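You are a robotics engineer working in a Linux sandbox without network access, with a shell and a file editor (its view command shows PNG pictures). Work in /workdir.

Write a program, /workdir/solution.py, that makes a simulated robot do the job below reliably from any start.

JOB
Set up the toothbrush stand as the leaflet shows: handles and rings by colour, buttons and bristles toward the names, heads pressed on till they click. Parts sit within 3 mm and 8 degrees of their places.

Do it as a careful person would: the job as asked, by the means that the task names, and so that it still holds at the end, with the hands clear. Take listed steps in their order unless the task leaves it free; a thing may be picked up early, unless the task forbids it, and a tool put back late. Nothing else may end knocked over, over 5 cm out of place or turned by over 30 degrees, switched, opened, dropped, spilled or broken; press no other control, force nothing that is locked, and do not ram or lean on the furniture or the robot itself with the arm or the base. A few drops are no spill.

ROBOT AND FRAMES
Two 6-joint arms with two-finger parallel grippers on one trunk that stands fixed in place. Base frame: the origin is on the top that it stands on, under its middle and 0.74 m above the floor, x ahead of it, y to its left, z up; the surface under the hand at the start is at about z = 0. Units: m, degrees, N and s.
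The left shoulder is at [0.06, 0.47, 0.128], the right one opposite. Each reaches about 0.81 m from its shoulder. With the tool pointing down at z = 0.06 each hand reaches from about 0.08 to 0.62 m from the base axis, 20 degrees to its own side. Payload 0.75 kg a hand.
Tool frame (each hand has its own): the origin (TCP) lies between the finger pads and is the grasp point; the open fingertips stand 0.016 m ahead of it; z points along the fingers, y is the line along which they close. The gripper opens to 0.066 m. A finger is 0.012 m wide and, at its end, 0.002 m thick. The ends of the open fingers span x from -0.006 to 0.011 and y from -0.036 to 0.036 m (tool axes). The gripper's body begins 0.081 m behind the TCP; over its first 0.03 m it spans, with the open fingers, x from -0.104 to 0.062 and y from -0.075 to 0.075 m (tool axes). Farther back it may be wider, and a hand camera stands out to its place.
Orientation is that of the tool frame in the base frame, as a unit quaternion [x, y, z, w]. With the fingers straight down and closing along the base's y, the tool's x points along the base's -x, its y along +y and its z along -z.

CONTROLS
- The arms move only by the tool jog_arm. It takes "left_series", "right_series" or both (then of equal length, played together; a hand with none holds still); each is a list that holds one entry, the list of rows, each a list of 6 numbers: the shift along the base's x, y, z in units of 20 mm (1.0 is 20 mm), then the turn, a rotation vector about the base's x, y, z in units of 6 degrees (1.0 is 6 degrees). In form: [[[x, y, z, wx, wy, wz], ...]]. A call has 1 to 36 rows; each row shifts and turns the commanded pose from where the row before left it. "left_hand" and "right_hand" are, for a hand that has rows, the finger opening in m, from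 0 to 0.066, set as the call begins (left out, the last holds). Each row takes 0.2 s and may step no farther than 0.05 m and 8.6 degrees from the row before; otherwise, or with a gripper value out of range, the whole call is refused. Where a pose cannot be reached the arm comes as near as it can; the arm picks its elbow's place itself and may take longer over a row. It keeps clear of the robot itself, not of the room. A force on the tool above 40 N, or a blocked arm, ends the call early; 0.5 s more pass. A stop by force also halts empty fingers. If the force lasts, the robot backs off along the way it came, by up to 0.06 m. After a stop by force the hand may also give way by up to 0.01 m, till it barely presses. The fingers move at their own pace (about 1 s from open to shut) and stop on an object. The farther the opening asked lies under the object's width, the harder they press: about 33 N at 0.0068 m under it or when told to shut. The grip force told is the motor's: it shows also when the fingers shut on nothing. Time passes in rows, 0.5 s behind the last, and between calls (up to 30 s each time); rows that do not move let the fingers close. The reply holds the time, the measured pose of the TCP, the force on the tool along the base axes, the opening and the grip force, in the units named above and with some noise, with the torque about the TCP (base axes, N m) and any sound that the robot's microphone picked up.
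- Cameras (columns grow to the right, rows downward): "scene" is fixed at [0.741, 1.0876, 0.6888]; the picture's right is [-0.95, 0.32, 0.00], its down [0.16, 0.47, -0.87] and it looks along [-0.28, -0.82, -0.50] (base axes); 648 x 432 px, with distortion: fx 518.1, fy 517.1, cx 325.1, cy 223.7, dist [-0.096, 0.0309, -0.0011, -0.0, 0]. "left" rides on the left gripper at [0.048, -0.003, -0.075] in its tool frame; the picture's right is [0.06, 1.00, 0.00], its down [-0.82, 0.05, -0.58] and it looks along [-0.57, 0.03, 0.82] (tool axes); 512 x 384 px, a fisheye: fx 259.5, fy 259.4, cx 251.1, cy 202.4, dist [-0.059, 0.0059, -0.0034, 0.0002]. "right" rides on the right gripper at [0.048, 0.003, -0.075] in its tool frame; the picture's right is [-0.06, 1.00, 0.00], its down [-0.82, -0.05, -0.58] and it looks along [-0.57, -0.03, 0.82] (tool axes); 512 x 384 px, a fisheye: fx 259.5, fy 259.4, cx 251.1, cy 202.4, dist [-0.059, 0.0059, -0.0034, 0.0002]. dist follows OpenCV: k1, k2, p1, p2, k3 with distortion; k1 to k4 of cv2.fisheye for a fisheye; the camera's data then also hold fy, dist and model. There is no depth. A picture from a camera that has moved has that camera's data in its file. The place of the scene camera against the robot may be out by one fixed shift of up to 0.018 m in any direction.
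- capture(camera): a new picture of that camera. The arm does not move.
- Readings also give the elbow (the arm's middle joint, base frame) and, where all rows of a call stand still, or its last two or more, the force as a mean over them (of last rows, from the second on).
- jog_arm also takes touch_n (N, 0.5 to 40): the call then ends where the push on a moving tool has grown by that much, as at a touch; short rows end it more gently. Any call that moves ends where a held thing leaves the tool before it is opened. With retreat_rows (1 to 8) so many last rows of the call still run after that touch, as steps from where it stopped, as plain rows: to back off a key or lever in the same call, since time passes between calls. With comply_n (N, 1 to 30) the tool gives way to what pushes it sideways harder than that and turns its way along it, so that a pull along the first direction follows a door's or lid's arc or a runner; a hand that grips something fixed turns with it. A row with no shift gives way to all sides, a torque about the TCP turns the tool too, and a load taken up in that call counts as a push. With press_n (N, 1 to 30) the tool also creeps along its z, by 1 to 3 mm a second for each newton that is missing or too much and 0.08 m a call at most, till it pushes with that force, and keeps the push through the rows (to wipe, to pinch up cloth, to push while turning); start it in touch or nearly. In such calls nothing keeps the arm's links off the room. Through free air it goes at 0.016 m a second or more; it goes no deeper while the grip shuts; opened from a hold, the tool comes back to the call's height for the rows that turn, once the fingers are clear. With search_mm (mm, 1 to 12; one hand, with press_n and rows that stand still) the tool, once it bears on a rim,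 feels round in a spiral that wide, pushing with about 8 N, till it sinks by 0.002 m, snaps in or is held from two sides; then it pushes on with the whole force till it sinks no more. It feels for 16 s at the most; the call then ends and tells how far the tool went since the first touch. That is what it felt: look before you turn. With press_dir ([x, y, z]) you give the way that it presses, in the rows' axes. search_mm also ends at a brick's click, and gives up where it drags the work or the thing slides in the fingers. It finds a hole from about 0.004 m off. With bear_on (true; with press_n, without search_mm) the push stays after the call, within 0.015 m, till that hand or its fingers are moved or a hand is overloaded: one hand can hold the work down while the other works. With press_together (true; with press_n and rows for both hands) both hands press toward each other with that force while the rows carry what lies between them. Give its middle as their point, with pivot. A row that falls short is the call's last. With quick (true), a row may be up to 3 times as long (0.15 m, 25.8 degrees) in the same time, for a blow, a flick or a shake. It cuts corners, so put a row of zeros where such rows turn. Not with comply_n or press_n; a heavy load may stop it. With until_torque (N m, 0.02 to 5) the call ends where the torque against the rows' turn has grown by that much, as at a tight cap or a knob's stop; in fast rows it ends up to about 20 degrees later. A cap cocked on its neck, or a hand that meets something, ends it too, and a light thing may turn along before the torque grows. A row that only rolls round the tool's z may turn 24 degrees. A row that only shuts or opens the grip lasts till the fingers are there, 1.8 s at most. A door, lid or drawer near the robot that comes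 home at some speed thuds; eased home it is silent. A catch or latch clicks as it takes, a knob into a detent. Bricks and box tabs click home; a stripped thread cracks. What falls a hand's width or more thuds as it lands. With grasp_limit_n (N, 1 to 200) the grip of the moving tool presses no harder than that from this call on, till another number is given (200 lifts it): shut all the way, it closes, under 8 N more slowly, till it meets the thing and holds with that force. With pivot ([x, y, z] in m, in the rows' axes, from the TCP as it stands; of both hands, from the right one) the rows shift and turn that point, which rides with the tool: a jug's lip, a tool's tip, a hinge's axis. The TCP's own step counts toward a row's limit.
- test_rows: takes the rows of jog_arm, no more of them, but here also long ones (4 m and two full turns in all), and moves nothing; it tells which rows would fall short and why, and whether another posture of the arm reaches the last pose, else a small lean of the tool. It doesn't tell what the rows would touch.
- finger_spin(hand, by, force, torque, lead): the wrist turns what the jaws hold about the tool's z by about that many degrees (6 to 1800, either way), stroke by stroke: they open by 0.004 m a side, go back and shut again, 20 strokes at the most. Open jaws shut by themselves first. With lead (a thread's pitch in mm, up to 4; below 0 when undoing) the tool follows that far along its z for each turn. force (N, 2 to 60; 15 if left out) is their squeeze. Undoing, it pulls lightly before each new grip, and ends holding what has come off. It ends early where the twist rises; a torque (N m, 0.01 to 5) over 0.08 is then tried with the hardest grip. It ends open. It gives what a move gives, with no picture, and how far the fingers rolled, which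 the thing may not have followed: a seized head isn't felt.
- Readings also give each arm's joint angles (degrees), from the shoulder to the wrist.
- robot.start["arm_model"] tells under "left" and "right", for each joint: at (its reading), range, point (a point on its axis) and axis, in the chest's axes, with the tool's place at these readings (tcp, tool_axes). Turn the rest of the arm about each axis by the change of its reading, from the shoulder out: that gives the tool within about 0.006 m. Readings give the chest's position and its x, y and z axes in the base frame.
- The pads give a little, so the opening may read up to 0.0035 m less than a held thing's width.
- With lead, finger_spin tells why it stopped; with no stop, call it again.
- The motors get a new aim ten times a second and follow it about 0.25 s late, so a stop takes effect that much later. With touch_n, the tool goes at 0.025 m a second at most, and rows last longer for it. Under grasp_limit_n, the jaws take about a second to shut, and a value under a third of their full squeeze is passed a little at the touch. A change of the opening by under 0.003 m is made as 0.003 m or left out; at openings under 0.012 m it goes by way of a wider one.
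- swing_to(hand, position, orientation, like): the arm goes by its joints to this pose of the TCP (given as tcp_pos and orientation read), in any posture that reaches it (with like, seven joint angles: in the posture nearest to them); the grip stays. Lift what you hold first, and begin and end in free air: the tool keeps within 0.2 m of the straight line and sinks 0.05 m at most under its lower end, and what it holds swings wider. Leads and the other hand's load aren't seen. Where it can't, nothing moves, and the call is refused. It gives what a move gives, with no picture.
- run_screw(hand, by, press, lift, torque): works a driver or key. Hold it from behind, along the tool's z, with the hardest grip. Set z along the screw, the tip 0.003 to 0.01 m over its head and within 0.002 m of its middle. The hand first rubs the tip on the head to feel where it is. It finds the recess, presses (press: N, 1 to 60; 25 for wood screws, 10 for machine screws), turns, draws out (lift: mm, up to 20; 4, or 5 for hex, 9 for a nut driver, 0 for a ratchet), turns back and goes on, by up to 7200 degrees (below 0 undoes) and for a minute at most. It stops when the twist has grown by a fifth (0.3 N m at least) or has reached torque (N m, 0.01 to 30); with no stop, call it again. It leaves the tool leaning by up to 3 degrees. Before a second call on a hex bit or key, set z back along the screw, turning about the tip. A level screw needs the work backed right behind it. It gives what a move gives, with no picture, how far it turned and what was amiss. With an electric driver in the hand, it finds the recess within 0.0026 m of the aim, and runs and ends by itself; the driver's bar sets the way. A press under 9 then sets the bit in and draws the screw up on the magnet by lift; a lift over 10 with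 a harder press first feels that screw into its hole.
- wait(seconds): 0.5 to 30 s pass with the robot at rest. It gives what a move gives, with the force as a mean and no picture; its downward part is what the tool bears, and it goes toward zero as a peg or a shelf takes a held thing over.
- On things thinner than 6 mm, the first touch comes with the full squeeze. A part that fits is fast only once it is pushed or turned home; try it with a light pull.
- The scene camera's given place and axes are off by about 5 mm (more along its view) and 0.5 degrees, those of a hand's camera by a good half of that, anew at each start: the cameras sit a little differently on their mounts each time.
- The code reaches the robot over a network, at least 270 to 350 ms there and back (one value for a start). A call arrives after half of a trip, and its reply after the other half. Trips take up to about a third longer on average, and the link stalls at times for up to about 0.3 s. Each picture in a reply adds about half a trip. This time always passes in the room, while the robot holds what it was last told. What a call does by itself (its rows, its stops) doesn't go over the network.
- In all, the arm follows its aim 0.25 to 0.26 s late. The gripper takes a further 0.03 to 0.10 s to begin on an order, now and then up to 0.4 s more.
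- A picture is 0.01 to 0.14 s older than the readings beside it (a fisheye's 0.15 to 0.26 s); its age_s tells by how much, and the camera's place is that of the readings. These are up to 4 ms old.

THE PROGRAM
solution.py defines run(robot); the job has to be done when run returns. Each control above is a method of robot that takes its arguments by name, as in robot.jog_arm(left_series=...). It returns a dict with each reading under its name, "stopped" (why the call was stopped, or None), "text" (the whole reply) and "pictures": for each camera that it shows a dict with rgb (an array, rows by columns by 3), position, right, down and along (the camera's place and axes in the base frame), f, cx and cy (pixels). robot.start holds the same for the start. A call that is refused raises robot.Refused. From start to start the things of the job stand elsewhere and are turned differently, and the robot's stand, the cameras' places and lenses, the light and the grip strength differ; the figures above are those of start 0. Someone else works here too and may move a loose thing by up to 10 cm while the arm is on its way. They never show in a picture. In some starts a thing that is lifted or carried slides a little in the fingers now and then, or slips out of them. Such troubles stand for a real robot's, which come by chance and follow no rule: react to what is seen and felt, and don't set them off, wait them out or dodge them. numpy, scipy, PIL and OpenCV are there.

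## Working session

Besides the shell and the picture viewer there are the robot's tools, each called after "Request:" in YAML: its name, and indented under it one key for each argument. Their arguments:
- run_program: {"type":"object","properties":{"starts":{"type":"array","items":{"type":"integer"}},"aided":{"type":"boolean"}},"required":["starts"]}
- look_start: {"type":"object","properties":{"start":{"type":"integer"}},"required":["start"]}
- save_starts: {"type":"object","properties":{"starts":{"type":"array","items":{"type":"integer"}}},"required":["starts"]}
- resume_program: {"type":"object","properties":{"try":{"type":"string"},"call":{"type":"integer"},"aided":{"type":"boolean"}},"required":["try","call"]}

Start 0 reads:
clock: 0.0
left_tcp_pos: [0.3068, 0.736, 0.2092]
left_orientation: [-0.003, 1.0, -0.01, -0.01]
left_ft_force: [1.3, -0.1, -0.4]
left_ft_torque: [0.0, -0.02, -0.01]
left_gripper_width: 0.066
left_finger_force: 0.0
left_joint angles: [-47.1, 1.8, 0.0, 91.5, -0.2, 88.3, -46.8]
left_elbow: [0.1071, 0.5199, 0.426]
right_tcp_pos: [0.3277, -0.1262, 0.216]
right_orientation: [-0.004, 1.0, -0.009, -0.008]
right_ft_force: [0.3, -0.2, -0.1]
right_ft_torque: [0.0, 0.0, 0.01]
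right_gripper_width: 0.066
right_finger_force: 0.2
right_joint angles: [52.0, 16.2, 0.0, 70.7, 0.1, 94.4, 51.5]
right_elbow: [0.1469, -0.3589, 0.3999]
chest position: [-0.0001, -0.0, 0.1282]
chest axes: [[1.0, 0.0, 0.0], [0.0, 1.0, 0.0], [0.0, 0.0, 1.0]]
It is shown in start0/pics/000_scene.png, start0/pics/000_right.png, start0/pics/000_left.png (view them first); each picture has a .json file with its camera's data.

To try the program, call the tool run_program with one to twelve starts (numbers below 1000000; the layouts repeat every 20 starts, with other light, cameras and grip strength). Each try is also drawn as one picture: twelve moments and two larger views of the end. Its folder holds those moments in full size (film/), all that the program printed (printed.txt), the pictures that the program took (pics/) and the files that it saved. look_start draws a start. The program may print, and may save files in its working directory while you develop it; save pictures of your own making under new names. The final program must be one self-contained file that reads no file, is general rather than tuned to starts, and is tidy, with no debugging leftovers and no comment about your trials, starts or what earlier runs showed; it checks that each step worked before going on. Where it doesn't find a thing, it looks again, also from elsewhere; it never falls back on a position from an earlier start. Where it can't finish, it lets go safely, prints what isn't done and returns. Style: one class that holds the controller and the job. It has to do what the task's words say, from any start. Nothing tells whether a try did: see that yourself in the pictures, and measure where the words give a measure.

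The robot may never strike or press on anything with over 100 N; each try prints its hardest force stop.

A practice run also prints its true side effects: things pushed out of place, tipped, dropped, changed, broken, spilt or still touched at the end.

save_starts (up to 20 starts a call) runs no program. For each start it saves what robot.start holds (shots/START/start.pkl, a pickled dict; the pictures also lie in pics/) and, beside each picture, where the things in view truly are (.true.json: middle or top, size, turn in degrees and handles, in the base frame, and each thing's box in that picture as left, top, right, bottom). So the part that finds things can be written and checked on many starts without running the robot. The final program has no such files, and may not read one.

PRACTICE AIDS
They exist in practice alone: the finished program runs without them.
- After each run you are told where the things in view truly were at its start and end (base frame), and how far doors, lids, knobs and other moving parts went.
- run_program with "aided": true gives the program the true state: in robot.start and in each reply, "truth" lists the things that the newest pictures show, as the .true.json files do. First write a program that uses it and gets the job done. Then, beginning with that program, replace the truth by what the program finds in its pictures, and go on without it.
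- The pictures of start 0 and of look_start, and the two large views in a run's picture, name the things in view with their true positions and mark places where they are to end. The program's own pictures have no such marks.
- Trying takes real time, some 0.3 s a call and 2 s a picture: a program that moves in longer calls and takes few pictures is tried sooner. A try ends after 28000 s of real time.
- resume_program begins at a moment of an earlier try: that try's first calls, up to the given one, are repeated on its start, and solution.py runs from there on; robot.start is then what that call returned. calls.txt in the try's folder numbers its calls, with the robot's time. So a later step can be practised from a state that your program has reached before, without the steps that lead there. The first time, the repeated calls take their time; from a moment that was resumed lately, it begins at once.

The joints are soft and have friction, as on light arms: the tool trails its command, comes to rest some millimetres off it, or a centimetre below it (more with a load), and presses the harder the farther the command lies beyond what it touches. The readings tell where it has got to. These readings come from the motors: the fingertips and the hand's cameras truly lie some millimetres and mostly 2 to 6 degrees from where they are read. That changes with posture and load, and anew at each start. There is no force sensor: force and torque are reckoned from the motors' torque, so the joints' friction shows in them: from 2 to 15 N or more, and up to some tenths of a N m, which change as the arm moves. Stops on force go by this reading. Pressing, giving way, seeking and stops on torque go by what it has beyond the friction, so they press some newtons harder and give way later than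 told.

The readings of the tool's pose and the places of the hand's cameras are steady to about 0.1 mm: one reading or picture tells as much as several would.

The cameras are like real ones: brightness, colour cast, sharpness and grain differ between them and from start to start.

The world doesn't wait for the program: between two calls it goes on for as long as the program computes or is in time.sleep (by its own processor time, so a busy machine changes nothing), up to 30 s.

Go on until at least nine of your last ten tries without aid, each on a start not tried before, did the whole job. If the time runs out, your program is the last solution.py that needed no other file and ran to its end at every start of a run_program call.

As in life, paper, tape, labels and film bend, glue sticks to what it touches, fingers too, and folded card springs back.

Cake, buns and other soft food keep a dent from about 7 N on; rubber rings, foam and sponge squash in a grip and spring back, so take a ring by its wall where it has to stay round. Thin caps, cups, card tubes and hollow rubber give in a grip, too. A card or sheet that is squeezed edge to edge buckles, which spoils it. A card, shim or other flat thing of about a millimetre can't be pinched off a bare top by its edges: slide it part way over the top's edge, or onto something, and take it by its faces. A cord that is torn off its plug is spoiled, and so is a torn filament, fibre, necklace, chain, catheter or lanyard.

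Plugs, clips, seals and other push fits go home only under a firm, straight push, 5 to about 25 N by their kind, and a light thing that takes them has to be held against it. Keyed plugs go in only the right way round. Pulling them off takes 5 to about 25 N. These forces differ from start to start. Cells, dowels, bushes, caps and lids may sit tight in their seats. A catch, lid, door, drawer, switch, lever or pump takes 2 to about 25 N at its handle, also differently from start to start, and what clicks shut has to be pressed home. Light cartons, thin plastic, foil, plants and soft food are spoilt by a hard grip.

```bash
cd /workdir; ls -laR . | head -60; cat start0/pics/*.json; nproc; free -g; python3 --version
```

```text
.:
total 16
drwxr-xr-x  4 agent agent 4096 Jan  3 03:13 .
drwxr-xr-x 22 root  root  4096 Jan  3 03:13 ..
drwxr-xr-x  2 agent agent 4096 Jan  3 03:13 pics
drwxr-xr-x  3 agent agent 4096 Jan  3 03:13 start0

./pics:
total 8
drwxr-xr-x 2 agent agent 4096 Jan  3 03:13 .
drwxr-xr-x 4 agent agent 4096 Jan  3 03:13 ..

./start0:
total 12
drwxr-xr-x 3 agent agent 4096 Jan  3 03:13 .
drwxr-xr-x 4 agent agent 4096 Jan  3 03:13 ..
drwxr-xr-x 2 agent agent 4096 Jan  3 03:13 pics

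./start0/pics:
total 964
drwxr-xr-x 2 agent agent   4096 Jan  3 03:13 .
drwxr-xr-x 3 agent agent   4096 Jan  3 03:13 ..
-rw-r--r-- 1 agent agent    274 Jan  1  1970 000_left.json
-rw-r--r-- 1 agent agent 277916 Jan  1  1970 000_left.png
-rw-r--r-- 1 agent agent    276 Jan  1  1970 000_right.json
-rw-r--r-- 1 agent agent 300191 Jan  1  1970 000_right.png
-rw-r--r-- 1 agent agent    271 Jan  1  1970 000_scene.json
-rw-r--r-- 1 agent agent 382434 Jan  1  1970 000_scene.png
{"position": [0.2619, 0.7347, 0.2847], "right": [-0.0648, 0.9978, -0.0168], "down": [0.828, 0.0631, 0.5571], "along": [0.5569, 0.0222, -0.8303], "f": 259.5, "cx": 251.1, "cy": 202.4, "fy": 259.4, "dist": [-0.059, 0.0059, -0.0034, 0.0002], "model": "fisheye", "age_s": 0.261}{"position": [0.2812, -0.1232, 0.2919], "right": [0.0508, 0.9986, -0.0183], "down": [0.8261, -0.0316, 0.5626], "along": [0.5612, -0.0437, -0.8265], "f": 259.5, "cx": 251.1, "cy": 202.4, "fy": 259.4, "dist": [-0.059, 0.0059, -0.0034, 0.0002], "model": "fisheye", "age_s": 0.18}{"position": [0.741, 1.0876, 0.6888], "right": [-0.9472, 0.3207, 0.0], "down": [0.1591, 0.4698, -0.8683], "along": [-0.2785, -0.8225, -0.496], "f": 518.1, "cx": 325.1, "cy": 223.7, "fy": 517.1, "dist": [-0.096, 0.0309, -0.0011, -0.0, 0], "model": "radial", "age_s": 0.12}2
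               total        used        free      shared  buff/cache   available
Mem:               3           0           3           0           0           3
Swap:              0           0           0
Python 3.13.15
```

View /workdir/start0/pics/000_scene.png

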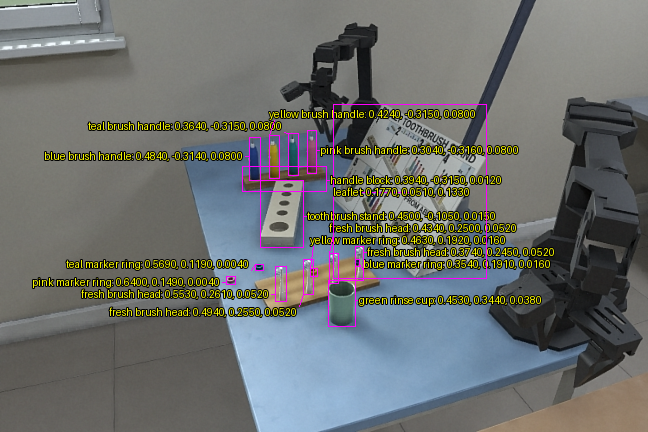

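View /workdir/start0/pics/000_right.png

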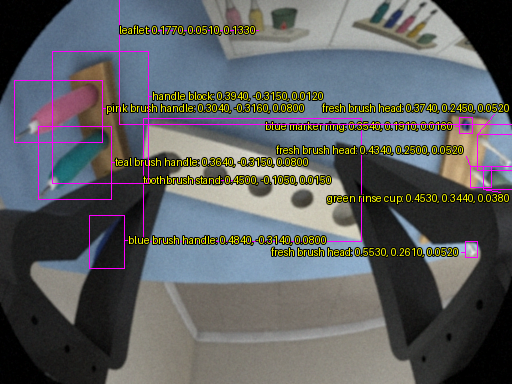

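View /workdir/start0/pics/000_left.png

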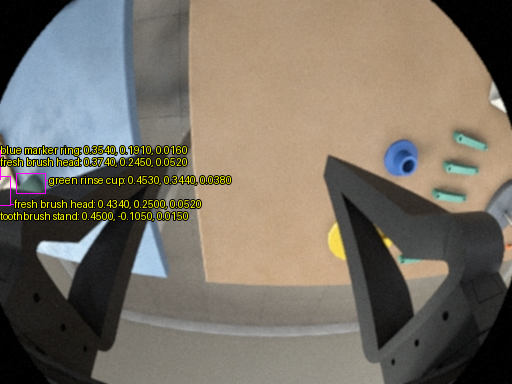

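Request:
save_starts:
  starts: [0,1,2,3,4,5,6,7,8,9,10,11,12,13,14,15,16,17,18,19]

```text
shots/0: start.pkl, pics/000_scene.true.json, pics/000_right.true.json, pics/000_left.true.json
shots/1: start.pkl, pics/000_scene.true.json, pics/000_right.true.json, pics/000_left.true.json
shots/2: start.pkl, pics/000_scene.true.json, pics/000_right.true.json, pics/000_left.true.json
shots/3: start.pkl, pics/000_scene.true.json, pics/000_right.true.json, pics/000_left.true.json
shots/4: start.pkl, pics/000_scene.true.json, pics/000_right.true.json, pics/000_left.true.json
shots/5: start.pkl, pics/000_scene.true.json, pics/000_right.true.json, pics/000_left.true.json
shots/6: start.pkl, pics/000_scene.true.json, pics/000_right.true.json, pics/000_left.true.json
shots/7: start.pkl, pics/000_scene.true.json, pics/000_right.true.json, pics/000_left.true.json
shots/8: start.pkl, pics/000_scene.true.json, pics/000_right.true.json, pics/000_left.true.json
shots/9: start.pkl, pics/000_scene.true.json, pics/000_right.true.json, pics/000_left.true.json
shots/10: start.pkl, pics/000_scene.true.json, pics/000_right.true.json, pics/000_left.true.json
shots/11: start.pkl, pics/000_scene.true.json, pics/000_right.true.json, pics/000_left.true.json
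shots/12: start.pkl, pics/000_scene.true.json, pics/000_right.true.json, pics/000_left.true.json
shots/13: start.pkl, pics/000_scene.true.json, pics/000_right.true.json, pics/000_left.true.json
shots/14: start.pkl, pics/000_scene.true.json, pics/000_right.true.json, pics/000_left.true.json
shots/15: start.pkl, pics/000_scene.true.json, pics/000_right.true.json, pics/000_left.true.json
shots/16: start.pkl, pics/000_scene.true.json, pics/000_right.true.json, pics/000_left.true.json
shots/17: start.pkl, pics/000_scene.true.json, pics/000_right.true.json, pics/000_left.true.json
shots/18: start.pkl, pics/000_scene.true.json, pics/000_right.true.json, pics/000_left.true.json
shots/19: start.pkl, pics/000_scene.true.json, pics/000_right.true.json, pics/000_left.true.json
```

```bash
cd /workdir; ls -R shots | head -40; cat shots/0/pics/*scene*.true.json; pip list 2>/dev/null
```

```text
shots:
0
1
10
11
12
13
14
15
16
17
18
19
2
3
4
5
6
7
8
9

shots/0:
pics
start.pkl

shots/0/pics:
000_left.json
000_left.png
000_left.true.json
000_right.json
000_right.png
000_right.true.json
000_scene.json
000_scene.png
000_scene.true.json

shots/1:
pics
start.pkl
{"time_s": 0.0, "things": [{"name": "toothbrush stand", "centre": [0.45, -0.105, 0.015], "size": [0.32, 0.08, 0.03], "yaw": 69.0, "tilt": 0, "foot_top_z": [0.0, 0.03], "box": [260, 180, 303, 247]}, {"name": "teal brush handle", "centre": [0.364, -0.315, 0.08], "size": [0.028, 0.028, 0.148], "yaw": 76.0, "tilt": 0, "foot_top_z": [0.006, 0.154], "box": [288, 133, 298, 175]}, {"name": "teal marker ring", "centre": [0.569, 0.119, 0.004], "size": [0.018, 0.018, 0.008], "yaw": -133.0, "tilt": 0, "foot_top_z": [0.0, 0.008], "box": [255, 264, 263, 270]}, {"name": "blue brush handle", "centre": [0.484, -0.314, 0.08], "size": [0.028, 0.028,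 0.148], "yaw": 99.0, "tilt": 0, "foot_top_z": [0.006, 0.154], "box": [249, 137, 260, 180]}, {"name": "blue marker ring", "centre": [0.354, 0.191, 0.016], "size": [0.018, 0.018, 0.008], "yaw": -147.0, "tilt": 0, "foot_top_z": [0.012, 0.02], "box": [355, 259, 359, 266]}, {"name": "pink brush handle", "centre": [0.304, -0.316, 0.08], "size": [0.028, 0.028, 0.148], "yaw": 84.0, "tilt": 0, "foot_top_z": [0.006, 0.154], "box": [307, 130, 316, 173]}, {"name": "pink marker ring", "centre": [0.64, 0.149, 0.004], "size": [0.018, 0.018, 0.008], "yaw": -26.0, "tilt": 0, "foot_top_z": [0.0, 0.008], "box": [226, 276, 235, 284]}, {"name": "yellow brush handle", "centre": [0.424, -0.315, 0.08], "size": [0.028, 0.028, 0.148], "yaw": 106.0, "tilt": 0, "foot_top_z": [0.006, 0.154], "box": [269, 135, 279, 178]}, {"name": "yellow marker ring", "centre": [0.463, 0.192, 0.016], "size": [0.018, 0.018, 0.008], "yaw": 122.0, "tilt": 0, "foot_top_z": [0.012, 0.02], "box": [310, 268, 317, 276]}, {"name": "green rinse cup", "centre": [0.453, 0.344, 0.038], "size": [0.054, 0.053, 0.075], "yaw": -28.0, "tilt": 0, "foot_top_z": [0.0, 0.075], "box": [328, 280, 355, 326]}, {"name": "fresh brush head", "centre": [0.553, 0.261, 0.052], "size": [0.013, 0.018, 0.08], "yaw": 95.0, "tilt": 0, "foot_top_z": [0.012, 0.092], "box": [275, 266, 286, 301]}, {"name": "fresh brush head", "centre": [0.494, 0.255, 0.052], "size": [0.013, 0.018, 0.08], "yaw": 95.0, "tilt": 0, "foot_top_z": [0.012, 0.092], "box": [303, 259, 313, 294]}, {"name": "fresh brush head", "centre": [0.434, 0.25, 0.052], "size": [0.013, 0.018, 0.08], "yaw": 95.0, "tilt": 0, "foot_top_z": [0.012, 0.092], "box": [329, 253, 338, 283]}, {"name": "fresh brush head", "centre": [0.374, 0.245, 0.052], "size": [0.013, 0.018, 0.08], "yaw": 95.0, "tilt": 0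, "foot_top_z": [0.012, 0.092], "box": [355, 246, 363, 280]}, {"name": "leaflet", "centre": [0.177, 0.051, 0.133], "size": [0.42, 0.193, 0.265], "yaw": 96.0, "tilt": 0, "foot_top_z": [0.0, 0.265], "box": [333, 104, 486, 278]}, {"name": "handle block", "centre": [0.394, -0.315, 0.012], "size": [0.056, 0.25, 0.024], "yaw": 90.0, "tilt": 0, "foot_top_z": [0.0, 0.024], "box": [242, 166, 326, 191]}]}
```

```bash
cd /workdir; python3 -c "
import pickle,pprint,numpy as np
d=pickle.load(open('shots/0/start.pkl','rb'))
for k,v in d.items():
    if k=='pictures':
        for c,p in v.items():
            print(c,{a:(b.shape if hasattr(b,'shape') else b) for a,b in p.items()})
    else: print(k, v)
"
python3 - <<'E'
from PIL import Image
for j in range(0,20,4):
    W=Image.new('RGB',(648*2,432*2))
    for i in range(4):
        W.paste(Image.open(f'/workdir/shots/{j+i}/pics/000_scene.png'),((i%2)*648,(i//2)*432))
    W.save(f'/tmp/sc{j}.png')
E
python3 -c "import cv2,scipy,numpy,PIL;print(cv2.__version__,scipy.__version__,numpy.__version__,PIL.__version__)"; python3 -c "import matplotlib" ; python3 -c "import torch"; python3 -c "import sklearn"; which gcc g++ cc
```

```text
stopped None
text clock: 0.0
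left_tcp_pos: [0.3068, 0.736, 0.2092]
left_orientation: [-0.003, 1.0, -0.01, -0.01]
left_ft_force: [1.3, -0.1, -0.4]
left_ft_torque: [0.0, -0.02, -0.01]
left_gripper_width: 0.066
left_finger_force: 0.0
left_joint angles: [-47.1, 1.8, 0.0, 91.5, -0.2, 88.3, -46.8]
left_elbow: [0.1071, 0.5199, 0.426]
right_tcp_pos: [0.3277, -0.1262, 0.216]
right_orientation: [-0.004, 1.0, -0.009, -0.008]
right_ft_force: [0.3, -0.2, -0.1]
right_ft_torque: [0.0, 0.0, 0.01]
right_gripper_width: 0.066
right_finger_force: 0.2
right_joint angles: [52.0, 16.2, 0.0, 70.7, 0.1, 94.4, 51.5]
right_elbow: [0.1469, -0.3589, 0.3999]
chest position: [-0.0001, -0.0, 0.1282]
chest axes: [[1.0, 0.0, 0.0], [0.0, 1.0, 0.0], [0.0, 0.0, 1.0]]
clock 0.0
left_tcp_pos [0.3068, 0.736, 0.2092]
left_orientation [-0.003, 1.0, -0.01, -0.01]
left_ft_force [1.3, -0.1, -0.4]
left_ft_torque [0.0, -0.02, -0.01]
left_gripper_width 0.066
left_finger_force 0.0
left_joint angles [-47.1, 1.8, 0.0, 91.5, -0.2, 88.3, -46.8]
left_elbow [0.1071, 0.5199, 0.426]
right_tcp_pos [0.3277, -0.1262, 0.216]
right_orientation [-0.004, 1.0, -0.009, -0.008]
right_ft_force [0.3, -0.2, -0.1]
right_ft_torque [0.0, 0.0, 0.01]
right_gripper_width 0.066
right_finger_force 0.2
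right_joint angles [52.0, 16.2, 0.0, 70.7, 0.1, 94.4, 51.5]
right_elbow [0.1469, -0.3589, 0.3999]
chest position [-0.0001, -0.0, 0.1282]
chest axes [[1.0, 0.0, 0.0], [0.0, 1.0, 0.0], [0.0, 0.0, 1.0]]
scene {'position': (3,), 'right': (3,), 'down': (3,), 'along': (3,), 'f': 518.1, 'cx': 325.1, 'cy': 223.7, 'fy': 517.1, 'dist': (5,), 'model': 'radial', 'age_s': 0.12, 'rgb': (432, 648, 3)}
right {'position': (3,), 'right': (3,), 'down': (3,), 'along': (3,), 'f': 259.5, 'cx': 251.1, 'cy': 202.4, 'fy': 259.4, 'dist': (4,), 'model': 'fisheye', 'age_s': 0.18, 'rgb': (384, 512, 3)}
left {'position': (3,), 'right': (3,), 'down': (3,), 'along': (3,), 'f': 259.5, 'cx': 251.1, 'cy': 202.4, 'fy': 259.4, 'dist': (4,), 'model': 'fisheye', 'age_s': 0.261, 'rgb': (384, 512, 3)}
arm_model {'left': {'at': [-47.08, 1.78, 0.0, 91.54, -0.16, 88.27, -46.84], 'range': [[-175.0, 175.0], [-104.0, 70.0], [0.0, 0.0], [2.0, 178.0], [-175.0, 175.0], [-105.0, 126.0], [-175.0, 175.0]], 'point': [[0.06, 0.47, -0.048], [0.06, 0.47, 0.0], [0.06, 0.47, 0.0], [0.1069, 0.5204, 0.298], [0.2428, 0.6666, 0.2865], [0.3108, 0.7397, 0.2807], [0.3086, 0.7378, 0.176]], 'axis': [[0.0, 0.0, -1.0], [-0.7323, 0.681, 0.0], [0.0, 0.0, 0.0], [-0.7323, 0.681, 0.0], [-0.6798, -0.7311, 0.0579], [-0.7322, 0.6811, 0.0027], [0.0209, 0.0184, 0.9996]], 'slides': [False, False, False, False, False, False, False], 'tcp': [0.3067, 0.7361, 0.081], 'tool_axes': [[-0.9998, -0.0047, 0.0202], [-0.005, 0.9998, -0.0183], [-0.0201, -0.0184, -0.9996]]}, 'right': {'at': [52.04, 16.19, 0.0, 70.75, 0.09, 94.42, 51.48], 'range': [[-175.0, 175.0], [-104.0, 70.0], [0.0, 0.0], [2.0, 178.0], [-175.0, 175.0], [-105.0, 126.0], [-175.0, 175.0]], 'point': [[0.06, -0.47, -0.048], [0.06, -0.47, 0.0], [0.06, -0.47, 0.0], [0.1466, -0.359, 0.2715], [0.2695, -0.2015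, 0.2822], [0.3309, -0.1228, 0.2876], [0.3292, -0.1246, 0.1828]], 'axis': [[0.0, 0.0, 1.0], [-0.7884, 0.6151, 0.0], [0.0, 0.0, 0.0], [-0.7884, 0.6151, 0.0], [0.6142, 0.7873, 0.0534], [-0.7885, 0.615, 0.0016], [-0.0159, -0.0177, -0.9997]], 'slides': [False, False, False, False, False, False, False], 'tcp': [0.3278, -0.1263, 0.0879], 'tool_axes': [[-0.9998, -0.009, 0.0153], [-0.0093, 0.9998, -0.0176], [-0.0151, -0.0177, -0.9997]]}}
4.12.0 1.16.1 2.3.5 12.3.0Traceback (most recent call last):
  File "<string>", line 1, in <module>
    import matplotlib
ModuleNotFoundError: No module named 'matplotlib'
Traceback (most recent call last):
  File "<string>", line 1, in <module>
    import torch
ModuleNotFoundError: No module named 'torch'
Traceback (most recent call last):
  File "<string>", line 1, in <module>
    import sklearn
ModuleNotFoundError: No module named 'sklearn'
which: no gcc in (/usr/local/sbin:/usr/local/bin:/usr/sbin:/usr/bin:/sbin:/bin)
which: no g++ in (/usr/local/sbin:/usr/local/bin:/usr/sbin:/usr/bin:/sbin:/bin)
which: no cc in (/usr/local/sbin:/usr/local/bin:/usr/sbin:/usr/bin:/sbin:/bin)
```

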